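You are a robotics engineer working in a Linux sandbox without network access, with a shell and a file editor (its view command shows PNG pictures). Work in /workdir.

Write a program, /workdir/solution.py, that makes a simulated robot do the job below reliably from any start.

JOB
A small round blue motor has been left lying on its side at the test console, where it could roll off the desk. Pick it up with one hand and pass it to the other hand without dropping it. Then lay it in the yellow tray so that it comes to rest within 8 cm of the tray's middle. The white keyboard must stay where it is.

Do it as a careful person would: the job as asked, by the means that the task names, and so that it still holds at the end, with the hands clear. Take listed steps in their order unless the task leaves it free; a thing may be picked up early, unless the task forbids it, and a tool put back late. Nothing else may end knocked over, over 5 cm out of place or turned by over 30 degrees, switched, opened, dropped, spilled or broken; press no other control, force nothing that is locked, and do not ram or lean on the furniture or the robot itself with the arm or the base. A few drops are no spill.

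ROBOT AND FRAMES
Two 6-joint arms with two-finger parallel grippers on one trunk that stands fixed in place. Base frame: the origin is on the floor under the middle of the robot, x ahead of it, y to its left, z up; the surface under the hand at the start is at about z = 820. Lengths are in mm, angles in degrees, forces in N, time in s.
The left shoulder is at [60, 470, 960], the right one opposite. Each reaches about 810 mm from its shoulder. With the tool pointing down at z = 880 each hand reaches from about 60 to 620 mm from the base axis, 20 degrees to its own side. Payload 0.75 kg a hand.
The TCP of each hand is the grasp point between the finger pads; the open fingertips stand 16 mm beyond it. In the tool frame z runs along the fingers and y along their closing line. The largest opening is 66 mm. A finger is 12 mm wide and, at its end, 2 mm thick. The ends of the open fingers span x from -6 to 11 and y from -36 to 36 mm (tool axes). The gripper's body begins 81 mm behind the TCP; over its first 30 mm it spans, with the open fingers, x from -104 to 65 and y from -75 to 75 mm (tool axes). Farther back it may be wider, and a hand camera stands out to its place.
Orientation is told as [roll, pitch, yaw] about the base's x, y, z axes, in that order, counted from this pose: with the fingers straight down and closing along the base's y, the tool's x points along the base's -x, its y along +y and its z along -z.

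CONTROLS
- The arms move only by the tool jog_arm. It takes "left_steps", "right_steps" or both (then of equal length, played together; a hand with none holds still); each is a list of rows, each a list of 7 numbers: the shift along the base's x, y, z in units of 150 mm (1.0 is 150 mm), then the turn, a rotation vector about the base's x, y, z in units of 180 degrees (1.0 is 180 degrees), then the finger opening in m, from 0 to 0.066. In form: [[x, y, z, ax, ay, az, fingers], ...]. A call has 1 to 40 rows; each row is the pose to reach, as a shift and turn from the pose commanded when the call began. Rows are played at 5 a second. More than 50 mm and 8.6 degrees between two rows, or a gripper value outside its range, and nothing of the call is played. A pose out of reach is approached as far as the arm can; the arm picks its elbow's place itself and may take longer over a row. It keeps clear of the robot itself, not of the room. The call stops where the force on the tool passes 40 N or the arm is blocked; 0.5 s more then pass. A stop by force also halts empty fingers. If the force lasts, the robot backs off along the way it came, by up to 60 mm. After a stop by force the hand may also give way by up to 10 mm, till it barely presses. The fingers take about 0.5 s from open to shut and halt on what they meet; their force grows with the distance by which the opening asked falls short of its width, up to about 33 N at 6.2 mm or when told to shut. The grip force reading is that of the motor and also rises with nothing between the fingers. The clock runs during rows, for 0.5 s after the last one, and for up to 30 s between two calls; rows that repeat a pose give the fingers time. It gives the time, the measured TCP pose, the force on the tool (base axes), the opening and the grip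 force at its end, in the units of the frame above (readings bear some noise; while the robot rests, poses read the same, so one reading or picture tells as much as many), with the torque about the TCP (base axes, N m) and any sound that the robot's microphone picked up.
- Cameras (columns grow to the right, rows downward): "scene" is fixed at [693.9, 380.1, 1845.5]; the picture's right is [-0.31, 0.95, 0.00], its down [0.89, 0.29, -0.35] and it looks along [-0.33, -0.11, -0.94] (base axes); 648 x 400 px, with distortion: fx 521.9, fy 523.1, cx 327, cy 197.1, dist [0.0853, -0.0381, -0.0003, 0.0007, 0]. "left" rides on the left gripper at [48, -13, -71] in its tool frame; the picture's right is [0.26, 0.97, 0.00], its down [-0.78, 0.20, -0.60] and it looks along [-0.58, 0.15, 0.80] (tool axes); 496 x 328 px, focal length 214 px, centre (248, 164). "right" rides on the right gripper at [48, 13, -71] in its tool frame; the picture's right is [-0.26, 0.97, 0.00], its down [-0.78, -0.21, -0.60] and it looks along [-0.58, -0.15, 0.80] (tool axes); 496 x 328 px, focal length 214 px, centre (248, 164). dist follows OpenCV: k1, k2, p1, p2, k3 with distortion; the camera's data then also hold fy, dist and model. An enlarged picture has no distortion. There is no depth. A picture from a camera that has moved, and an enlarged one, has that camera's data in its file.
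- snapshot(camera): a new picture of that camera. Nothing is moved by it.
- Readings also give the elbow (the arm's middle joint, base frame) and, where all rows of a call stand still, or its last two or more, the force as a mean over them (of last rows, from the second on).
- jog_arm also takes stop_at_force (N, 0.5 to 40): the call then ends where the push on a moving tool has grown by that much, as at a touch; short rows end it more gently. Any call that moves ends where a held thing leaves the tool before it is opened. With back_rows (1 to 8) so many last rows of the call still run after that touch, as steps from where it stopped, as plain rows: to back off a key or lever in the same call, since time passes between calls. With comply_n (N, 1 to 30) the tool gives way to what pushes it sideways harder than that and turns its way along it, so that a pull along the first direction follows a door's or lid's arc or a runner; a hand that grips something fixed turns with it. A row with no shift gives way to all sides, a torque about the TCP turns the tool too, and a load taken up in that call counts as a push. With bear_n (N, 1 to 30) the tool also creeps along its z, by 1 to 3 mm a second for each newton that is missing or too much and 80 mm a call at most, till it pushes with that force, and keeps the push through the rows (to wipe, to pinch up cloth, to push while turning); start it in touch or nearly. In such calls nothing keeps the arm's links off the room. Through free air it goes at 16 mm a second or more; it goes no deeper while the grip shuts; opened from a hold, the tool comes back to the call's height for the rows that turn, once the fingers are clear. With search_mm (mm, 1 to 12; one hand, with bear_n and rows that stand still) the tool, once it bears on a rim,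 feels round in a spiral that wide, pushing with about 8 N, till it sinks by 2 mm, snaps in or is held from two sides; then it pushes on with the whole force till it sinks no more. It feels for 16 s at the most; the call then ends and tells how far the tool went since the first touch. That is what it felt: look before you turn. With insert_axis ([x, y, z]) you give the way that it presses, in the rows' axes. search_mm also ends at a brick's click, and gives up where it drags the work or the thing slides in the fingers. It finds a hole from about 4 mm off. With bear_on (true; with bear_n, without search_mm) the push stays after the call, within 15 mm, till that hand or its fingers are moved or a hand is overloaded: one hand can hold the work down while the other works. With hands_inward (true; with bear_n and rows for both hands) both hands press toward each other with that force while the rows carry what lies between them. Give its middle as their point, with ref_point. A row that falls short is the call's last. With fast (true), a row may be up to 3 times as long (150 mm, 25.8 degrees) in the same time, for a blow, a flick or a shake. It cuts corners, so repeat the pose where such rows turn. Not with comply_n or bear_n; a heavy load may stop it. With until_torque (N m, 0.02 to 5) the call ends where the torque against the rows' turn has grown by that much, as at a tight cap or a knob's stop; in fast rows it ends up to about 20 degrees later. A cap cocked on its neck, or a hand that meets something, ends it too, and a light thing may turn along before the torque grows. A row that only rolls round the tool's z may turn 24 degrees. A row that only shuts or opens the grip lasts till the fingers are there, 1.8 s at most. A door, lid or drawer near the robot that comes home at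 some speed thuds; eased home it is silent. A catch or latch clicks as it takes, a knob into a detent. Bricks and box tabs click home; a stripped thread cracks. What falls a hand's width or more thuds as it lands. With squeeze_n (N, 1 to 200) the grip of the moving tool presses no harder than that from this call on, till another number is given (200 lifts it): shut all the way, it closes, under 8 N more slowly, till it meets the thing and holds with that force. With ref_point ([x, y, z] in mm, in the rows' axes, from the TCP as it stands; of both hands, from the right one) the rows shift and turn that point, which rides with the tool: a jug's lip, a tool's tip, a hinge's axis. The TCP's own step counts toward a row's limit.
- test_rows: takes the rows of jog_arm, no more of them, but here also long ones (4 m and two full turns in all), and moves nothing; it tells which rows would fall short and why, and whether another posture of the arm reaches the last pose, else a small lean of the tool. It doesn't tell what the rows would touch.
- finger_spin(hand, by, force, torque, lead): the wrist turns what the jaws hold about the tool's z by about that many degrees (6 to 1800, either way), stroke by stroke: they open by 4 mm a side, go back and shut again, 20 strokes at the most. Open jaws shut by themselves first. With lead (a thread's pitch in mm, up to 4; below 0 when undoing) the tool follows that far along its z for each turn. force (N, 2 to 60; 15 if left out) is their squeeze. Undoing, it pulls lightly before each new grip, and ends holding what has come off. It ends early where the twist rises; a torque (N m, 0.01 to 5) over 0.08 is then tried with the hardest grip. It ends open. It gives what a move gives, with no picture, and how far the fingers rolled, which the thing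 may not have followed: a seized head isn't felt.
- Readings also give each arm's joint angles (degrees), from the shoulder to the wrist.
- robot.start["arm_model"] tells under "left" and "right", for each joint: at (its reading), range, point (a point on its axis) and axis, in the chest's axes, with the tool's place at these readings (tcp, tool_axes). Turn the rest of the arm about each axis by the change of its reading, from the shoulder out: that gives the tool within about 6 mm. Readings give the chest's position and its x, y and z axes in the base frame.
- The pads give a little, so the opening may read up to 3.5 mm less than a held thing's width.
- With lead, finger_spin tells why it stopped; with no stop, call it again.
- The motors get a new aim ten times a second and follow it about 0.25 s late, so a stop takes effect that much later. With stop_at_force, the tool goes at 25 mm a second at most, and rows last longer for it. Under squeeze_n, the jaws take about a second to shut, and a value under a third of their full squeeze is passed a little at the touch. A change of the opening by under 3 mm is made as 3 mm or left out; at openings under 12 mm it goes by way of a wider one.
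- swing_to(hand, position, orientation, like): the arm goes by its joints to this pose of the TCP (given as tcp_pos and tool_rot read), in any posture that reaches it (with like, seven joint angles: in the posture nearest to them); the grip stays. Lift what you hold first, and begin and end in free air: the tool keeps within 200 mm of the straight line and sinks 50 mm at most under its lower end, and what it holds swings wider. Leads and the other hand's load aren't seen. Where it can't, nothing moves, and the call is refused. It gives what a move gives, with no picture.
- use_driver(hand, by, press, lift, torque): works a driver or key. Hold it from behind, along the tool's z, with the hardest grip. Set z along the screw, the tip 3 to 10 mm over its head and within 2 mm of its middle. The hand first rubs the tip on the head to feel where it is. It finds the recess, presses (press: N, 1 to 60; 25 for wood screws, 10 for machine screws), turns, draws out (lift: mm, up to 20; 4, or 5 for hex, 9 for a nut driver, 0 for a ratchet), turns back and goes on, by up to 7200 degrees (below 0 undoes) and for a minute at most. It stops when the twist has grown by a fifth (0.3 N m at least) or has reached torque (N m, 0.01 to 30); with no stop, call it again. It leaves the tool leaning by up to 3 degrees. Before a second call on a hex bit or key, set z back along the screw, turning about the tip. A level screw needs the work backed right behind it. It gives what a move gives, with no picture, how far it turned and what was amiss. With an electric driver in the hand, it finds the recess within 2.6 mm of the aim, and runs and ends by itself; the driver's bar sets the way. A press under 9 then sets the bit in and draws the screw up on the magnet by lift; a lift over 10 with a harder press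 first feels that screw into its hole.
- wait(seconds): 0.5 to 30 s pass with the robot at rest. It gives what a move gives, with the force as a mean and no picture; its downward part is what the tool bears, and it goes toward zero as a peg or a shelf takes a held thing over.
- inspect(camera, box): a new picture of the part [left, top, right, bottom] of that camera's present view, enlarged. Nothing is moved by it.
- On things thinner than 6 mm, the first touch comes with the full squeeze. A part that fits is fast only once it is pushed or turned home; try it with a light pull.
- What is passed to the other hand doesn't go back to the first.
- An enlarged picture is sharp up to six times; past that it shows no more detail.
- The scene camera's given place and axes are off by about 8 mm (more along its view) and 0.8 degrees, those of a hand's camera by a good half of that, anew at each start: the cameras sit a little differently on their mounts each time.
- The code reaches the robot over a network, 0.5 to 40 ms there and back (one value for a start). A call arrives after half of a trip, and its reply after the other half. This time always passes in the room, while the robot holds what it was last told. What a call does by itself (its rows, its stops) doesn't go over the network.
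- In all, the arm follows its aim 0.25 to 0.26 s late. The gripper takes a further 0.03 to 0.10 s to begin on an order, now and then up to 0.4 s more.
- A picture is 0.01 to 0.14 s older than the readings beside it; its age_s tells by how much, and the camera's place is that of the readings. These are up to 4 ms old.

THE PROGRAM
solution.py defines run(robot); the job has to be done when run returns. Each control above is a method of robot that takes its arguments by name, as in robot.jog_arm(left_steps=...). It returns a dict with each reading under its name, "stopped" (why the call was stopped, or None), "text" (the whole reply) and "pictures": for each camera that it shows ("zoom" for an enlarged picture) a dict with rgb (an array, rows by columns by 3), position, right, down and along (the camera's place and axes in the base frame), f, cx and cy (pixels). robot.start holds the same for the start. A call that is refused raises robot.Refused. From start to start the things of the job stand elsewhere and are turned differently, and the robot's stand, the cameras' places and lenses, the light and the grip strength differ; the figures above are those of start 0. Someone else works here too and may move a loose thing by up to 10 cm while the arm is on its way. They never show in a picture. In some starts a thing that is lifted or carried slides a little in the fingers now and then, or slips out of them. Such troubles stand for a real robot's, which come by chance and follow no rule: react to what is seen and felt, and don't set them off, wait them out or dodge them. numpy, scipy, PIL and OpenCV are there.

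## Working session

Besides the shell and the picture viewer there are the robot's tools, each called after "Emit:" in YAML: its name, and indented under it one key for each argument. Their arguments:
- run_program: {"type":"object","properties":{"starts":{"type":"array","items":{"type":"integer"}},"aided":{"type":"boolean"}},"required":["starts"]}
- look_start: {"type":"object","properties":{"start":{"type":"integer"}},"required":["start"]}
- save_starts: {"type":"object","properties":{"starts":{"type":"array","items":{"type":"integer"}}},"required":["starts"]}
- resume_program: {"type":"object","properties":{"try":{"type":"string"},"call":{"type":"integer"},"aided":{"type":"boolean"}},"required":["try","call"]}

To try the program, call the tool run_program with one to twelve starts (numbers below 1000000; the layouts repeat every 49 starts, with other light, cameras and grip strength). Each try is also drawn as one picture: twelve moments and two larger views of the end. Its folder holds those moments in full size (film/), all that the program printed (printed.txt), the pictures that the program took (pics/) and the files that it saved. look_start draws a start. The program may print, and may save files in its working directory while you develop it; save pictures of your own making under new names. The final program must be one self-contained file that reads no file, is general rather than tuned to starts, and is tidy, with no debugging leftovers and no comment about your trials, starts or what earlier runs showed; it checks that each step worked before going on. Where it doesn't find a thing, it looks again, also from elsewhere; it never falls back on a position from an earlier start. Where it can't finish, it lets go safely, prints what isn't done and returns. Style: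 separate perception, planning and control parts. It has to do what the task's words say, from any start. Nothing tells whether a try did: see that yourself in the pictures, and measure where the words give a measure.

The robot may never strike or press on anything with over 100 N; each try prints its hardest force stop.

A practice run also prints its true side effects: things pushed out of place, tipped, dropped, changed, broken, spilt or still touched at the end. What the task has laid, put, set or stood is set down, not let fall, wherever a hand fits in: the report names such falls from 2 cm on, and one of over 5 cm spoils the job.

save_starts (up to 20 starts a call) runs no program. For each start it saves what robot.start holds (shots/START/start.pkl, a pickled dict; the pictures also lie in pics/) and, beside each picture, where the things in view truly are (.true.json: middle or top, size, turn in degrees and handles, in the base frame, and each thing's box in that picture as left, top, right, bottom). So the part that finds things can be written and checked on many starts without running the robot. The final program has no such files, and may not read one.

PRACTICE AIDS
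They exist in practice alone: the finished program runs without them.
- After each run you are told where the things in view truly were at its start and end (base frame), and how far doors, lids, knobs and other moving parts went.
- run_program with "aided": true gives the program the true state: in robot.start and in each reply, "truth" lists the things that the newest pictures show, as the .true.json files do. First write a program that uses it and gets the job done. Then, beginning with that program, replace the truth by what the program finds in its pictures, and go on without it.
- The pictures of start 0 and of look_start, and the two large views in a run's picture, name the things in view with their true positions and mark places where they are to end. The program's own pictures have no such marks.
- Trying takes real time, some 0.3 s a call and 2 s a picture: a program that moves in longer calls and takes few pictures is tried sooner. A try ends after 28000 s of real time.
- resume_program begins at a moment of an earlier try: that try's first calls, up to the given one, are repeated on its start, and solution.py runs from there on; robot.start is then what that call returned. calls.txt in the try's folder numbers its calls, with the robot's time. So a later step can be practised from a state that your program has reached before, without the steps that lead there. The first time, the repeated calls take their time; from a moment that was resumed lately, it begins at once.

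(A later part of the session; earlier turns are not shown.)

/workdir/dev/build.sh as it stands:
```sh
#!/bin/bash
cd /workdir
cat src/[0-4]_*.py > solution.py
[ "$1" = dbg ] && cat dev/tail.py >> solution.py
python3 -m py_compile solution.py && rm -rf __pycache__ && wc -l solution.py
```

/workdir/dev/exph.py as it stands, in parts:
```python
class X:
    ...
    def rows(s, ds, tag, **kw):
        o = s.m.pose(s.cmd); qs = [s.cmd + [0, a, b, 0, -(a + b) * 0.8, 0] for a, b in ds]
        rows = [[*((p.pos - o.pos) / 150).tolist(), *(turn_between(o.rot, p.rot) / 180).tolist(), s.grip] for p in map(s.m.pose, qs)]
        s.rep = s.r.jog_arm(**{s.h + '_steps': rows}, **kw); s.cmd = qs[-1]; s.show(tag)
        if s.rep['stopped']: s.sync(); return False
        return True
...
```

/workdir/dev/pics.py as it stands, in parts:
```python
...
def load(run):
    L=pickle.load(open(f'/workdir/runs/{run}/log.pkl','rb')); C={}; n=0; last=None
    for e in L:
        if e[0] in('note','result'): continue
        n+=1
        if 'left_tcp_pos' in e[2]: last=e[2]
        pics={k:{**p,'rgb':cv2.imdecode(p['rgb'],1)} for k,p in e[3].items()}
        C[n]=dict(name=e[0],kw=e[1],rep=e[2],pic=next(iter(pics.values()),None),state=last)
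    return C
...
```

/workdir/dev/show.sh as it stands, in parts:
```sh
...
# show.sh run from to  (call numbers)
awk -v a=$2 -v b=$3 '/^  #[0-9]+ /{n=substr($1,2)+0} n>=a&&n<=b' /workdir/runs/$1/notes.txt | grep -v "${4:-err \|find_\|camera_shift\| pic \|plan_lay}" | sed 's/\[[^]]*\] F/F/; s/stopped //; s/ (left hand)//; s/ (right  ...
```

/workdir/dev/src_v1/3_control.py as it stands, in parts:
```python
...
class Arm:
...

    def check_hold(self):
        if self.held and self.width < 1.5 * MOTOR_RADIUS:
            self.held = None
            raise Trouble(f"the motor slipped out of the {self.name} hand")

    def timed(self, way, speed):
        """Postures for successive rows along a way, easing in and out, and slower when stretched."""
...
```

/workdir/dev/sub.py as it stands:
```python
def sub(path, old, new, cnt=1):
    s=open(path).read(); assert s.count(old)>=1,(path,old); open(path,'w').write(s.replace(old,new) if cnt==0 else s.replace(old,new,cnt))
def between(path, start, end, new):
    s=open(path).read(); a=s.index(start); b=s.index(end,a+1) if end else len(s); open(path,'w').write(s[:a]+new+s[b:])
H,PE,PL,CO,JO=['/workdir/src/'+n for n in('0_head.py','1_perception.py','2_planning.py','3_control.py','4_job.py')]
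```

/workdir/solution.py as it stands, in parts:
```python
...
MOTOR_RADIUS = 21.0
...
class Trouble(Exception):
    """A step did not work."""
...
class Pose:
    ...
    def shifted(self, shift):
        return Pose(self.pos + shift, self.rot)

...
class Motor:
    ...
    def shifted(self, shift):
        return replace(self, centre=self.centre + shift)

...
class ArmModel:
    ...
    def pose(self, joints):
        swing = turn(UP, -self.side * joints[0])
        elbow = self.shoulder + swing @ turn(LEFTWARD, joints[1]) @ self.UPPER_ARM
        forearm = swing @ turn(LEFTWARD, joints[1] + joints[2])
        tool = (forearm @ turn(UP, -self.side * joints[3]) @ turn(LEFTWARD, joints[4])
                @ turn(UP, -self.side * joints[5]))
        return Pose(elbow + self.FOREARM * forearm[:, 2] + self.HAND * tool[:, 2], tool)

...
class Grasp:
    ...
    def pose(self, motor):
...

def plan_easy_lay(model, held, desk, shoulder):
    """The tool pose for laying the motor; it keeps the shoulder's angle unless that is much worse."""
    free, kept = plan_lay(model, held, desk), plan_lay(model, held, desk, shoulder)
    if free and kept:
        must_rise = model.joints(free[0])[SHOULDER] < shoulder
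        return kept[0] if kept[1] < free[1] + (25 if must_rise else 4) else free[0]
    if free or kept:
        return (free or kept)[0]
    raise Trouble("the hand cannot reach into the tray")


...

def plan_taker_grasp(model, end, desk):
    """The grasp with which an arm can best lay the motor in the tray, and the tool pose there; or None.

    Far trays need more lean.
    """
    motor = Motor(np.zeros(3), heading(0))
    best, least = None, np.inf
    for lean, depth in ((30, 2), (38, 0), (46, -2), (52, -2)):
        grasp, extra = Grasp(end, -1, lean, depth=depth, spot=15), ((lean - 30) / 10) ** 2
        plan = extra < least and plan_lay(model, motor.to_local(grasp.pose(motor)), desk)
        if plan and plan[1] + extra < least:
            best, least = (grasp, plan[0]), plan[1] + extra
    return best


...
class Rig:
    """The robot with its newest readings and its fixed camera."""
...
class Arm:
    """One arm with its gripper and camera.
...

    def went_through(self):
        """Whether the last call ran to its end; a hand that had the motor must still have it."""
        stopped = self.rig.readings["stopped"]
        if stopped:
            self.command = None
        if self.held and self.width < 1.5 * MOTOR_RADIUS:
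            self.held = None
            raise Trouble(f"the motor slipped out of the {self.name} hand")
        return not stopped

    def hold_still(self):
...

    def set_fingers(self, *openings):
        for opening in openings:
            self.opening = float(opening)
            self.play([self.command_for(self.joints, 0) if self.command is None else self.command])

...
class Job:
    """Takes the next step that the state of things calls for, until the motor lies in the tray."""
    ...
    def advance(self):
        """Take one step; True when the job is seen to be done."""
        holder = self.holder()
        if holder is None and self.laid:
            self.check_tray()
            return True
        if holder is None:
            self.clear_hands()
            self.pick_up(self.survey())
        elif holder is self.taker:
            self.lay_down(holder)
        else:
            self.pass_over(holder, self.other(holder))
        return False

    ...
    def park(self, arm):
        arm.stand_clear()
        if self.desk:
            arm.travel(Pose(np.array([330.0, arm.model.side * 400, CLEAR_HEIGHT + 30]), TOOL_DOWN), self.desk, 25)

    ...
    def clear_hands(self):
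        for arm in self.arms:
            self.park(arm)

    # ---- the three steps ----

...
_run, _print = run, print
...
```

```bash
cd /workdir; for r in runs/023_*; do echo $r $(grep "held" $r/notes.txt | sed 's/  held M(//; s/) drift.*//; s/yaw//; s/tilt//' | tr '\n' '|'); done; for s in 71 75; do awk '/LAY_DOWN/{f=1} f' runs/023_start$s/notes.txt | grep -v "camera_shift\| pic \|err " | sed 's/\[[^]]*\] F/F/; s/ g[0-9.]* / /' | cut -c1-130 | head -48; done
```

```text
runs/023_start57 [21.3,0.3,7.7] -1.4 27.2|[21.5,-0.2,8.3] -0.6 27.1|[21.3,-0.4,8.] -0.7 27.1|[-1.9,0.5,9.1] -0.0 -43.3|[-2.6,0.9,9.] 0.3 -42.7|[-2.6,0.9,9.2] 0.1 -39.8|
runs/023_start61 [23.1,0.1,4.2] 0.8 20.3|[21.9,1.,5.3] -1.1 20.9|[21.9,0.6,5.4] -1.7 19.9|[-6.7,0.2,6.9] -0.8 -34.6|[-6.6,0.7,6.5] -0.7 -33.8|[-7.3,0.1,5.9] 0.7 -34.1|
runs/023_start67 [19.1,0.1,10.6] -1.2 29.8|[18.5,-0.4,11.8] -0.8 29.4|[19.,-0.3,11.8] -1.0 29.2|[-11.7,0.9,4.9] 2.4 -26.7|[-10.9,1.1,7.] 2.8 -29.0|[-13.,1.2,9.2] 1.2 -30.1|
runs/023_start69 [22.4,0.4,6.4] -0.7 21.4|[22.3,-0.3,6.3] -1.4 22.9|[22.5,-0.4,6.4] -1.3 23.1|[-12.,-0.1,5.] 4.2 -25.5|[-13.4,0.4,5.6] 3.7 -28.5|
runs/023_start71 [22.5,0.7,6.] -1.7 20.5|[22.6,-0.3,5.7] -2.0 20.2|[22.8,0.1,6.] -2.4 19.9|[-10.9,0.9,3.2] -0.8 -31.3|[-10.4,2.4,2.7] -1.8 -31.1|[-11.7,2.2,2.3] -2.1 -30.5|
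runs/023_start73 [21.9,0.1,6.6] -1.6 21.1|[21.5,-0.,7.1] -1.7 22.3|[21.4,-0.1,6.7] -1.7 22.1|[-11.,0.4,4.7] 3.6 -28.1|[-11.1,0.8,3.8] 2.5 -27.5|[-11.1,0.8,3.7] 2.7 -27.6|
runs/023_start75 [21.8,-0.6,5.3] -1.4 19.8|[20.6,0.2,6.8] -1.6 20.4|[20.6,0.1,6.8] -1.3 21.3|[-12.8,-0.3,2.7] 4.3 -25.6|[-12.8,-0.1,4.4] 3.8 -27.9|[-14.3,-2.2,5.4] 7.4 -31.8|
runs/023_start76 [18.9,0.2,11.9] 0.2 27.6|[19.1,0.2,12.] -0.4 28.1|[19.1,0.1,12.3] -0.8 27.9|[-5.1,-1.1,7.6] 3.4 -39.8|[-5.1,0.1,7.3] 2.2 -39.4|[-6.,0.1,6.6] 3.4 -37.1|
runs/023_start81 [17.4,0.7,13.8] -1.7 27.0|[17.2,-0.3,14.1] -1.0 26.8|[16.9,-0.3,14.1] -1.1 27.1|[-7.3,0.1,6.4] 2.2 -34.8|[-7.2,1.4,7.7] 1.8 -36.2|[-7.9,1.2,9.8] 0.1 -40.0|
runs/023_start82 [15.4,-0.1,18.5] -0.0 26.2|[16.3,0.2,17.8] -1.2 24.0|[16.4,0.4,18.1] -1.0 24.0|[-8.6,0.6,8.] -0.7 -30.6|[-8.1,0.9,7.6] -0.8 -31.6|[-8.6,-0.2,8.9] 1.5 -33.3|
LAY_DOWN right
 stand_clear left
  #38 t59.2 l n10 [542.3,56.3,983.6] F[-20.8,11.3,-5.6] w54.0 sh46.6 el42.3 
 travel left P([680.,331.1,983.6] z[3.1,-6.1,-7.3]) DB([602.3,-22.,820.] yaw21.0 up[0.,0.]) 25
  #39 t63.8 l n20 [680.6,331.9,981.6] F[19.4,-0.7,1.6] w65.9 sh47.0 el41.9 
  find_motor_near -> M([524.3,17.2,912.2] yaw-141.6 tilt-4.3)
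  held M([-10.9,0.9,3.2] yaw-0.8 tilt-31.3) drift [-30.7,1.4,0.]
  find_tray -> B([601.2,-22.5,820.] yaw21.0 up[0.,0.])
  find_motor_near -> M([552.2,13.7,912.1] yaw-142.9 tilt-4.8)
  lined DB([573.4,-19.,820.] yaw21.0 up[0.,0.]) drift [-27.9,3.6,0.]
  plan_lay -> (P([564.4,-18.6,846.7] z[4.9,2.5,-8.4]) 1.25)
  plan_lay -> (P([536.8,-31.7,847.] z[4.1,3.,-8.6]) 11.04)
 travel right P([565.,-18.1,901.7] z[4.6,2.2,-8.6]) DB([601.2,-22.5,820.] yaw21.0 up[0.,0.]) 12
 climb
  #43 t68.9 r n17 [564.1,-15.9,981.5] F[10.5,10.,-2.5] w44.0 sh48.3 el36.7 
  #44 t71.0 r n8 [565.9,-18.1,905.4] F[4.7,4.7,-1.7] w44.0 sh54.9 el36.6 
  find_motor_near -> M([574.,-11.3,908.5] yaw-152.1 tilt-0.2)
  held M([-10.4,2.4,2.7] yaw-1.8 tilt-31.1) drift [-27.9,3.6,0.]
  find_tray -> B([601.,-22.4,820.] yaw21.0 up[0.,0.])
  find_motor_near -> M([596.8,-10.6,908.5] yaw-151.5 tilt0.6)
  lined DB([578.3,-23.1,820.] yaw21.0 up[0.,0.]) drift [-22.7,-0.7,0.]
  plan_lay -> (P([569.5,-23.4,846.7] z[4.9,2.4,-8.4]) 1.51)
  plan_lay -> (P([568.2,-22.9,846.8] z[4.9,2.5,-8.4]) 1.54)
 set_down right P([568.2,-22.9,846.8] z[4.9,2.5,-8.4])
  #48 t76.7 r n18 [569.8,-19.8,845.3] F[13.3,15.8,3.6] w44.0 sh54.4 el50.7 
  #49 t77.4 r n1 [569.9,-19.8,845.5] F[4.3,3.5,-0.8] w44.0 sh54.4 el50.7 
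  find_motor_near -> M([578.5,-12.9,850.4] yaw-150.8 tilt-4.9)
  held M([-11.7,2.2,2.3] yaw-2.1 tilt-30.5) drift [-22.7,-0.7,0.]
  find_tray -> B([603.8,-20.8,820.] yaw21.3 up[0.,0.])
  find_motor_near -> M([602.3,-10.8,851.3] yaw-154.7 tilt-4.1)
  lined DB([580.3,-22.7,820.] yaw21.3 up[0.,0.]) drift [-23.6,-1.9,0.]
 release right
  #53 t79.7 r n1 [569.9,-19.6,845.6] F[3.,3.4,-1.5] w44.4 sh54.4 el50.7 
  #54 t81.0 r n1 [569.7,-18.6,846.2] F[3.5,4.1,-0.7] w48.5 sh54.3 el50.7 
  #55 t82.1 r n1 [570.7,-18.4,849.5] F[-16.1,-14.7,-1.9] w54.4 sh54.3 el50.0 
 stand_clear right
  #56 t84.8 r n11 [566.9,-19.4,901.2] F[12.,10.5,0.3] w54.4 sh54.6 el37.9 
  #57 t87.6 r n11 [570.1,-15.8,994.3] F[-16.7,-19.8,-5.8] w65.9 sh55.3 el24.1 
 travel right P([425.1,107.2,994.3] z[6.5,2.6,-7.2]) DB([603.8,-20.8,820.] yaw21.3 up[0.,0.]) 25
  #58 t91.0 r n14 [425.5,109.2,994.7] F[-9.,-22.9,-6.2] w65.9 sh56.3 el23.4 
SURVEY
  find_tray -> B([605.4,-20.5,820.] yaw21.2 up[0.,0.])
  find_keyboard -> B([636.6,333.2,820.] yaw85.6 up[0.,0.])
  find_lying_motor -> M([603.1,-9.9,854.4] yaw-153.8 tilt-0.2)
SURVEY
  find_tray -> B([605.3,-20.5,820.] yaw21.1 up[0.,0.])
  find_keyboard -> B([636.7,333.3,820.] yaw85.5 up[0.,0.])
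  find_lying_motor -> M([603.1,-10.,854.1] yaw-152.8 tilt-0.2)
LAY_DOWN right
 stand_clear left
  #33 t51.5 l n12 [481.6,61.1,973.7] F[-2.6,0.2,-2.3] w54.1 sh34.4 el66.5 
  #34 t53.3 l n6 [482.1,60.7,999.2] F[2.3,-1.2,-2.5] w66.0 sh34.3 el61.6 
 travel left P([624.9,306.7,999.2] z[2.5,-6.5,-7.2]) DB([431.5,-2.1,820.] yaw88.1 up[0.,0.]) 25
  #35 t57.7 l n19 [626.5,307.1,996.4] F[7.2,-0.7,-1.2] w66.0 sh34.8 el61.4 
  find_motor_near -> M([475.2,14.1,920.] yaw-142.9 tilt-0.4)
  held M([-12.8,-0.3,2.7] yaw4.3 tilt-25.6) drift [4.6,-11.8,0.]
  find_tray -> B([430.2,1.4,820.] yaw88.2 up[0.,0.])
  find_motor_near -> M([467.9,16.8,922.3] yaw-143.8 tilt-0.7)
  lined DB([437.2,-0.4,820.] yaw88.2 up[0.,0.]) drift [7.,-1.8,0.]
  plan_lay -> (P([437.1,-4.2,847.3] z[0.1,4.1,-9.1]) 0.46)
  plan_lay -> (P([443.1,-13.3,847.2] z[1.8,3.7,-9.1]) 1.33)
 travel right P([444.2,-12.,901.9] z[1.2,3.1,-9.4]) DB([430.2,1.4,820.] yaw88.2 up[0.,0.]) 12
  #39 t62.6 r n17 [444.3,-12.5,901.7] F[10.2,10.1,-0.7] w42.2 sh40.9 el60.2 
  find_motor_near -> M([450.1,-0.3,901.7] yaw-118.3 tilt8.8)
  held M([-12.8,-0.1,4.4] yaw3.8 tilt-27.9) drift [7.,-1.8,0.]
  find_tray -> B([431.9,8.1,820.] yaw88.3 up[0.,0.])
  find_motor_near -> M([434.,8.7,901.9] yaw-116.5 tilt9.2)
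  lined DB([448.,-0.8,820.] yaw88.3 up[0.,0.]) drift [16.1,-8.9,-0.]
  plan_lay -> (P([448.2,-5.2,847.7] z[0.1,4.6,-8.9]) 0.17)
  plan_lay -> (P([455.2,-15.7,847.7] z[1.9,4.1,-8.9]) 1.24)
 set_down right P([455.2,-15.7,847.7] z[1.9,4.1,-8.9])
  #43 t65.5 r n7 [455.9,-14.6,901.1] F[2.5,3.3,0.] w42.2 sh40.9 el60.9 
  #44 t69.8 r n19 [454.9,-14.9,841.9] F[-7.8,-7.3,-0.6] w42.2 sh40.5 el75.7 
  #45 t72.0 r n8 [456.2,-12.5,837.2] F[11.8,12.6,1.7] w42.0 sh40.4 el78.0 
  #46 t72.8 r n1 [455.7,-12.6,837.4] F[-6.3,-6.9,-0.9] w42.0 sh40.4 el77.8 
  find_motor_near -> M([464.2,-0.1,840.2] yaw-122.3 tilt0.6)
  held M([-14.3,-2.2,5.4] yaw7.4 tilt-31.8) drift [16.1,-8.9,-0.]
  find_tray -> B([434.,9.6,820.] yaw87.9 up[0.,0.])
  find_motor_near -> M([449.4,6.1,841.8] yaw-118.2 tilt2.1)
  lined DB([448.7,4.,820.] yaw87.9 up[0.,0.]) drift [14.7,-5.6,-0.]
 release right
  #50 t74.8 r n1 [456.4,-12.3,837.7] F[7.3,6.4,0.2] w42.2 sh40.4 el77.9 
  #51 t76.5 r n1 [457.1,-12.3,837.6] F[3.7,1.9,0.3] w46.3 sh40.4 el77.9 
  #52 t77.4 r n1 [456.5,-11.5,838.2] F[-0.2,0.8,1.2] w54.3 sh40.4 el77.9 
 stand_clear right
  #53 t80.2 r n11 [461.5,-9.7,890.4] F[3.9,4.,-2.4] w54.3 sh40.8 el64.1 
  #54 t82.8 r n10 [462.5,-9.4,989.6] F[11.8,11.5,0.1] w66.0 sh41.7 el42.6 
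 travel right P([320.,83.7,989.6] z[0.2,3.8,-9.2]) DB([434.,9.6,820.] yaw87.9 up[0.,0.]) 25
  #55 t86.0 r n13 [320.3,83.3,1000.1] F[3.7,6.,5.9] w66.0 sh40.8 el42.3 
SURVEY
  find_tray -> B([434.,1.,820.] yaw88.2 up[0.,0.])
  find_keyboard -> B([541.5,385.4,820.] yaw86.6 up[0.,0.])
  find_lying_motor -> M([449.7,14.8,854.8] yaw-116.6 tilt0.0)
SURVEY
  find_tray -> B([434.,0.9,820.] yaw88.1 up[0.,0.])
  find_keyboard -> B([541.5,385.4,820.] yaw86.6 up[0.,0.])
```

```bash
cd /workdir && cat > dev/e1.py <<'E'
exec(open('/workdir/dev/sub.py').read())
sub(CO,'''    def went_through(self):
        """Whether the last call ran to its end; a hand that had the motor must still have it."""
        stopped = self.rig.readings["stopped"]
        if stopped:
            self.command = None
        if self.held and self.width < 1.5 * MOTOR_RADIUS:
            self.held = None
            raise Trouble(f"the motor slipped out of the {self.name} hand")
        return not stopped
''','''    def went_through(self):
        """Whether the last call ran to its end; a hand that had the motor must still have it."""
        stopped = self.rig.readings["stopped"]
        if stopped:
            self.command = None
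        self.check_hold()
        return not stopped
''')
sub(CO,'''    def set_fingers(self, *openings):''','''    def check_hold(self):
        if self.held and self.width < 1.5 * MOTOR_RADIUS:
            self.held = None
            raise Trouble(f"the motor slipped out of the {self.name} hand")

    def set_fingers(self, *openings):''')
sub(JO,'''        holder = self.holder()
        if holder is None and self.laid:''','''        for arm in self.arms:
            arm.check_hold()
        holder = self.holder()
        if holder is None and self.laid:''')
sub(JO,'''        for arm in self.arms:
            self.park(arm)

    # ---- the three''','''        for arm in sorted(self.arms, key=lambda arm: arm.way_out is None):
            self.park(arm)

    # ---- the three''')
E
python3 dev/e1.py
cat > dev/mk.py <<'E'
# mk.py start:mode ...   builds a debug solution with staged mishaps
import sys,pickle,subprocess
subprocess.run(['/workdir/dev/build.sh','dbg'])
M={}
for a in sys.argv[1:]:
    s,m=a.split(':'); d=pickle.load(open(f'/workdir/shots/{s}/start.pkl','rb')); M[tuple(d['left_tcp_pos'])]=m
open('/workdir/solution.py','a').write(f'\nMODES={M!r}\n'+open('/workdir/dev/hooks.py').read())
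E
cat > dev/hooks.py <<'E'
_run2 = run
def run(robot):
    key = min(MODES, key=lambda k: np.linalg.norm(np.subtract(k, robot.start['left_tcp_pos'])))
    mode = MODES[key].split('/'); _print('MODE', mode); done = []
    def once(tag):
        if tag in done: return False
        done.append(tag); return True
    G = globals()
    if mode[0] in ('slipL', 'slipR'):
        hand, share = ('left' if mode[0] == 'slipL' else 'right'), float(mode[1])
        act, travel = Rig.act, Arm.travel; armed = []
        def tr(a, *x):
            if a.name == hand and a.held and once('arm'): armed.append(1)
            return travel(a, *x)
        def ac(r, control, **kw):
            if armed and control == 'jog_arm' and hand + '_steps' in kw:
                armed.clear(); rows = kw[hand + '_steps']; k = max(1, int(share * len(rows))); l = rows[k - 1][:6]
                act(r, control, **{hand + '_steps': rows[:k] + [l + [0.06]] * 3 + [l + [0.0]] * 2})
                r.readings = {**r.readings, 'stopped': 'slip'}; return
            act(r, control, **kw)
        Rig.act, Arm.travel = ac, tr
    if mode[0] == 'slipP':
        ci = Job.close_in
        def c(j, a, g, m, d):
            if a.name == 'right' and d == 0 and once('p'):
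                j.rig.act('jog_arm', left_steps=[[0] * 6 + [0.06]] * 3 + [[0] * 7] * 2)
            return ci(j, a, g, m, d)
        Job.close_in = c
    if mode[0] == 'moved':
        sv = Job.survey
        Job.survey = lambda j: sv(j).shifted(np.array([float(mode[1]), float(mode[2]), 0]) * once('m'))
    if mode[0] == 'putdown':
        pt = G['plan_take']; G['plan_take'] = lambda *a: None if once('t') else pt(*a)
    if mode[0] == 'giveup':
        def lay(*a): raise Trouble('staged')
        G['plan_easy_lay' if mode[1] == 'R' else 'plan_take'] = lay
    if mode[0] == 'search':
        fl = G['find_lying_motor']; G['find_lying_motor'] = lambda v: None if v.height_doubt < 5 and 'got' not in done else (lambda r: (r and done.append('got'), r)[1])(fl(v))
    if mode[0] == 'off':
        pe, nm = G['plan_easy_lay'], Job.near_middle
        def lay(model, held, desk, sh):
            g = pe(model, held, desk, sh)
            return g if 'laid' in done else g.shifted(desk.tray.pose.rot @ [float(mode[1]), float(mode[2]), 0])
        def near(j, m, margin):
            if margin > 10: return True
            return False if once('laid') else nm(j, m, margin)
        G['plan_easy_lay'], Job.near_middle = lay, near
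    _run2(robot)
E
python3 dev/mk.py 0:slipL/0.1 1:slipL/0.55 4:slipP 5:slipR/0.5 10:putdown 11:search
```

```text
1479 solution.py
```

Emit:
run_program:
  starts: [0,1,4,5,10,11]
  aided: true

```text
start 0: the program ran to its end; ended at 170 s after 95 calls; force stops 2, the hardest at 40 N; side effects: none; picture: runs/024_start0/film.png
truly, at the start (base frame, mm): small motor middle [614.0, 184.0, 863.0], turned -90.0 degrees; hold tray middle [487.0, -38.0, 840.0], turned 16.0 degrees; keyboard middle [635.0, 330.0, 833.0], turned -94.0 degrees; mouse middle [475.0, 620.0, 836.0], turned -90.0 degrees; crimping pliers middle [498.0, -303.0, 828.0], turned 82.0 degrees; blue pliers handle middle [476.0, -327.0, 828.0], turned to 0.0 degrees (shut 0.0, open 16.0); signal lead middle [721.0, -321.0, 851.0]
truly, at the end (base frame, mm): small motor middle [490.0, -31.0, 847.0], turned -161.0 degrees; hold tray middle [487.0, -38.0, 840.0], turned 16.0 degrees; keyboard middle [635.0, 330.0, 833.0], turned -94.0 degrees; enter key middle [613.0, 273.0, 841.0], slid to -0.0 (shut 0.0, open 4.0); console emergency stop middle [854.0, 235.0, 915.0], slid to 0.0 (shut 0.0, open 8.0); stop button middle [864.0, 300.0, 896.0], slid to -0.0 (shut 0.0, open 4.0); start button middle [864.0, 355.0, 896.0], slid to -0.0 (shut 0.0, open 4.0); faster button middle [864.0, 410.0, 896.0], slid to -0.0 (shut 0.0, open 4.0); slower button middle [864.0, 465.0, 896.0], slid to -0.0 (shut 0.0, open 4.0); console enable switch middle [861.0, 540.0, 903.0], turned to 90.0 degrees (shut 0.0, open 90.0); monitor middle [1050.0, 268.0, 1152.0], turned -90.0 degrees; mouse middle [475.0, 620.0, 836.0], turned -90.0 degrees; crimping pliers middle [498.0, -303.0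, 828.0], turned 82.0 degrees; blue pliers handle middle [476.0, -327.0, 828.0], turned to 0.0 degrees (shut 0.0, open 16.0)
truly, parts that move: blue pliers handle turns from 0 (shut) to 16 (open) degrees: 0 at the start, 0 to 0 on the way, 0 at the end; enter key slides from 0 (shut) to 4 (open) mm: -0 at the start, -0 to -0 on the way, -0 at the end; faster button slides from 0 (shut) to 4 (open) mm: -0 at the start, -0 to -0 on the way, -0 at the end; slower button slides from 0 (shut) to 4 (open) mm: -0 at the start, -0 to -0 on the way, -0 at the end; console enable switch turns from 0 (shut) to 90 (open) degrees: 90 at the start, 90 to 90 on the way, 90 at the end; console emergency stop slides from 0 (shut) to 8 (open) mm: 0 at the start, 0 to 0 on the way, 0 at the end; stop button slides from 0 (shut) to 4 (open) mm: -0 at the start, -0 to -0 on the way, -0 at the end; start button slides from 0 (shut) to 4 (open) mm: -0 at the start, -0 to -0 on the way, -0 at the end
MODE ['slipL', '0.1']
Trouble: the motor slipped out of the left hand.
The motor lies 8 mm from the tray's middle.
Done: the motor has been picked up, passed and laid in the tray.

start 1: the program ran to its end; ended at 260 s after 133 calls; force stops 5, the hardest at 40 N; side effects: none; picture: runs/024_start1/film.png
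truly, at the start (base frame, mm): small motor middle [605.0, 284.0, 863.0], turned -90.0 degrees; hold tray middle [552.0, 40.0, 840.0], turned 18.0 degrees; keyboard middle [626.0, 430.0, 833.0], turned -94.0 degrees; blue pliers handle middle [467.0, -227.0, 828.0], turned to 0.0 degrees (shut 0.0, open 16.0); crimping pliers middle [489.0, -203.0, 828.0], turned 82.0 degrees; mouse middle [466.0, 720.0, 836.0], turned -90.0 degrees; signal lead middle [721.0, -221.0, 851.0]
truly, at the end (base frame, mm): small motor middle [514.0, 158.0, 842.0], turned 25.0 degrees; hold tray middle [563.0, 33.0, 840.0], turned 13.0 degrees; keyboard middle [626.0, 430.0, 833.0], turned -94.0 degrees; blue pliers handle middle [467.0, -227.0, 828.0], turned to 0.0 degrees (shut 0.0, open 16.0); crimping pliers middle [489.0, -203.0, 828.0], turned 82.0 degrees; enter key middle [604.0, 373.0, 841.0], slid to -0.0 (shut 0.0, open 4.0); mouse middle [466.0, 720.0, 836.0], turned -90.0 degrees
truly, parts that move: blue pliers handle turns from 0 (shut) to 16 (open) degrees: 0 at the start, 0 to 0 on the way, 0 at the end; enter key slides from 0 (shut) to 4 (open) mm: -0 at the start, -0 to -0 on the way, -0 at the end; console emergency stop slides from 0 (shut) to 8 (open) mm: 0 at the start, 0 to 0 on the way, 0 at the end; stop button slides from 0 (shut) to 4 (open) mm: -0 at the start, -0 to -0 on the way, -0 at the end; start button slides from 0 (shut) to 4 (open) mm: -0 at the start, -0 to -0 on the way, -0 at the end; faster button slides from 0 (shut) to 4 (open) mm: -0 at the start, -0 to -0 on the way, -0 at the end; slower button slides from 0 (shut) to 4 (open) mm: -0 at the start, -0 to -0 on the way, -0 at the end; console enable switch turns from 0 (shut) to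 90 (open) degrees: 90 at the start, 90 to 90 on the way, 90 at the end
MODE ['slipL', '0.55']
Trouble: the motor slipped out of the left hand.
Trouble: the right hand does not see the motor where it should be.
Trouble: the right hand does not see the motor where it should be.
Trouble: the right hand does not see the motor where it should be.
Trouble: the right hand does not see the motor where it should be.
Trouble: the right hand does not see the motor where it should be.
Trouble: the left arm is blocked.
Not done: the motor has not been passed to the other hand and laid near the middle of the tray.

start 4: the program ran to its end; ended at 170 s after 61 calls; force stops 0; side effects: none; picture: runs/024_start4/film.png
truly, at the start (base frame, mm): small motor middle [649.0, 184.0, 863.0], turned -90.0 degrees; hold tray middle [570.0, -62.0, 840.0], turned 176.0 degrees; keyboard middle [670.0, 330.0, 833.0], turned -94.0 degrees; mouse middle [510.0, 620.0, 836.0], turned -90.0 degrees; blue pliers handle middle [511.0, -327.0, 828.0], turned to 0.0 degrees (shut 0.0, open 16.0); crimping pliers middle [533.0, -303.0, 828.0], turned 82.0 degrees
truly, at the end (base frame, mm): small motor middle [596.0, -117.0, 847.0], turned 170.0 degrees; hold tray middle [570.0, -68.0, 840.0], turned 176.0 degrees; keyboard middle [670.0, 330.0, 833.0], turned -94.0 degrees; blue pliers handle middle [511.0, -327.0, 828.0], turned to 0.0 degrees (shut 0.0, open 16.0); crimping pliers middle [533.0, -303.0, 828.0], turned 82.0 degrees; mouse middle [510.0, 620.0, 836.0], turned -90.0 degrees; enter key middle [648.0, 273.0, 841.0], slid to -0.0 (shut 0.0, open 4.0)
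truly, parts that move: blue pliers handle turns from 0 (shut) to 16 (open) degrees: 0 at the start, 0 to 0 on the way, 0 at the end; enter key slides from 0 (shut) to 4 (open) mm: -0 at the start, -0 to -0 on the way, -0 at the end; console emergency stop slides from 0 (shut) to 8 (open) mm: 0 at the start, 0 to 0 on the way, 0 at the end
MODE ['slipP']
Trouble: the right hand does not see the motor where it should be.
Trouble: the motor slipped out of the left hand.
Trouble: the hand cannot get at the motor.
Trouble: the hand cannot get at the motor.
Trouble: the hand cannot get at the motor.
Trouble: the hand cannot get at the motor.
Not done: the motor has not been passed to the other hand and laid near the middle of the tray.

start 5: the program ran to its end; ended at 168 s after 73 calls; force stops 0; side effects: none; picture: runs/024_start5/film.png
truly, at the start (base frame, mm): small motor middle [601.0, 234.0, 863.0], turned -90.0 degrees; hold tray middle [581.0, -13.0, 840.0], turned 10.0 degrees; keyboard middle [622.0, 380.0, 833.0], turned -94.0 degrees; mouse middle [462.0, 670.0, 836.0], turned -90.0 degrees; blue pliers handle middle [463.0, -277.0, 828.0], turned to 0.0 degrees (shut 0.0, open 16.0); crimping pliers middle [485.0, -253.0, 828.0], turned 82.0 degrees
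truly, at the end (base frame, mm): small motor middle [560.0, -6.0, 847.0], turned -142.0 degrees; hold tray middle [581.0, -13.0, 840.0], turned 10.0 degrees; keyboard middle [622.0, 380.0, 833.0], turned -94.0 degrees; blue pliers handle middle [463.0, -277.0, 828.0], turned to 0.0 degrees (shut 0.0, open 16.0); crimping pliers middle [485.0, -253.0, 828.0], turned 82.0 degrees; enter key middle [600.0, 323.0, 841.0], slid to -0.0 (shut 0.0, open 4.0); mouse middle [462.0, 670.0, 836.0], turned -90.0 degrees
truly, parts that move: blue pliers handle turns from 0 (shut) to 16 (open) degrees: 0 at the start, 0 to 0 on the way, 0 at the end; enter key slides from 0 (shut) to 4 (open) mm: -0 at the start, -0 to -0 on the way, -0 at the end; console emergency stop slides from 0 (shut) to 8 (open) mm: 0 at the start, 0 to 0 on the way, 0 at the end; slower button slides from 0 (shut) to 4 (open) mm: -0 at the start, -0 to -0 on the way, -0 at the end; console enable switch turns from 0 (shut) to 90 (open) degrees: 90 at the start, 90 to 90 on the way, 90 at the end; stop button slides from 0 (shut) to 4 (open) mm: -0 at the start, -0 to -0 on the way, -0 at the end; start button slides from 0 (shut) to 4 (open) mm: -0 at the start, -0 to -0 on the way, -0 at the end
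MODE ['slipR', '0.5']
Trouble: the motor slipped out of the right hand.
Trouble: the hand cannot get at the motor.
Trouble: the hand cannot get at the motor.
Trouble: the hand cannot get at the motor.
Trouble: the hand cannot get at the motor.
Trouble: the hand cannot get at the motor.
Not done: the motor has not been laid near the middle of the tray.

start 10: the program ran to its end; ended at 166 s after 96 calls; force stops 0; side effects: none; picture: runs/024_start10/film.png
truly, at the start (base frame, mm): small motor middle [638.0, 284.0, 863.0], turned -90.0 degrees; hold tray middle [552.0, 58.0, 840.0], turned 13.0 degrees; keyboard middle [659.0, 430.0, 833.0], turned -94.0 degrees; blue pliers handle middle [500.0, -227.0, 828.0], turned to 0.0 degrees (shut 0.0, open 16.0); crimping pliers middle [522.0, -203.0, 828.0], turned 82.0 degrees; mouse middle [499.0, 720.0, 836.0], turned -90.0 degrees
truly, at the end (base frame, mm): small motor middle [545.0, 58.0, 847.0], turned -125.0 degrees; hold tray middle [552.0, 58.0, 840.0], turned 13.0 degrees; keyboard middle [659.0, 430.0, 833.0], turned -94.0 degrees; enter key middle [637.0, 373.0, 841.0], slid to -0.0 (shut 0.0, open 4.0); faster button middle [965.0, 510.0, 896.0], slid to -0.0 (shut 0.0, open 4.0); slower button middle [965.0, 565.0, 896.0], slid to -0.0 (shut 0.0, open 4.0); mouse middle [499.0, 720.0, 836.0], turned -90.0 degrees; crimping pliers middle [522.0, -203.0, 828.0], turned 82.0 degrees
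truly, parts that move: blue pliers handle turns from 0 (shut) to 16 (open) degrees: 0 at the start, 0 to 0 on the way, 0 at the end; enter key slides from 0 (shut) to 4 (open) mm: -0 at the start, -0 to -0 on the way, -0 at the end; start button slides from 0 (shut) to 4 (open) mm: -0 at the start, -0 to -0 on the way, -0 at the end; faster button slides from 0 (shut) to 4 (open) mm: -0 at the start, -0 to -0 on the way, -0 at the end; slower button slides from 0 (shut) to 4 (open) mm: -0 at the start, -0 to -0 on the way, -0 at the end; console emergency stop slides from 0 (shut) to 8 (open) mm: 0 at the start, 0 to 0 on the way, 0 at the end; stop button slides from 0 (shut) to 4 (open) mm: -0 at the start, -0 to -0 on the way, -0 at the end; console enable switch turns from 0 (shut) to 90 (open) degrees: 90 at the start, 90 to 90 on the way, 90 at the end
MODE ['putdown']
Trouble: there is no room on the motor for the second hand.
The motor lies 7 mm from the tray's middle.
Done: the motor has been picked up, passed and laid in the tray.

start 11: the program ran to its end; ended at 108 s after 65 calls; force stops 0; side effects: none; picture: runs/024_start11/film.png
truly, at the start (base frame, mm): small motor middle [607.0, 284.0, 863.0], turned -90.0 degrees; hold tray middle [487.0, 53.0, 840.0], turned -24.0 degrees; keyboard middle [628.0, 430.0, 833.0], turned -94.0 degrees; blue pliers handle middle [469.0, -227.0, 828.0], turned to 0.0 degrees (shut 0.0, open 16.0); crimping pliers middle [491.0, -203.0, 828.0], turned 82.0 degrees; mouse middle [468.0, 720.0, 836.0], turned -90.0 degrees; signal lead middle [721.0, -221.0, 851.0]
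truly, at the end (base frame, mm): small motor middle [493.0, 48.0, 847.0], turned -110.0 degrees; hold tray middle [487.0, 53.0, 840.0], turned -24.0 degrees; keyboard middle [628.0, 430.0, 833.0], turned -94.0 degrees; enter key middle [606.0, 373.0, 841.0], slid to -0.0 (shut 0.0, open 4.0); stop button middle [865.0, 400.0, 896.0], slid to -0.0 (shut 0.0, open 4.0); console enable switch middle [861.0, 640.0, 903.0], turned to 90.0 degrees (shut 0.0, open 90.0); crimping pliers middle [491.0, -203.0, 828.0], turned 82.0 degrees; blue pliers handle middle [469.0, -227.0, 828.0], turned to 0.0 degrees (shut 0.0, open 16.0); mouse middle [468.0, 720.0, 836.0], turned -90.0 degrees
truly, parts that move: blue pliers handle turns from 0 (shut) to 16 (open) degrees: 0 at the start, 0 to 0 on the way, 0 at the end; enter key slides from 0 (shut) to 4 (open) mm: -0 at the start, -0 to -0 on the way, -0 at the end; console emergency stop slides from 0 (shut) to 8 (open) mm: 0 at the start, 0 to 0 on the way, 0 at the end; console enable switch turns from 0 (shut) to 90 (open) degrees: 90 at the start, 90 to 90 on the way, 90 at the end; stop button slides from 0 (shut) to 4 (open) mm: -0 at the start, -0 to -0 on the way, -0 at the end; start button slides from 0 (shut) to 4 (open) mm: -0 at the start, -0 to -0 on the way, -0 at the end; faster button slides from 0 (shut) to 4 (open) mm: -0 at the start, -0 to -0 on the way, -0 at the end; slower button slides from 0 (shut) to 4 (open) mm: -0 at the start, -0 to -0 on the way, -0 at the end
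MODE ['search']
The motor lies 7 mm from the tray's middle.
Done: the motor has been picked up, passed and laid in the tray.
```

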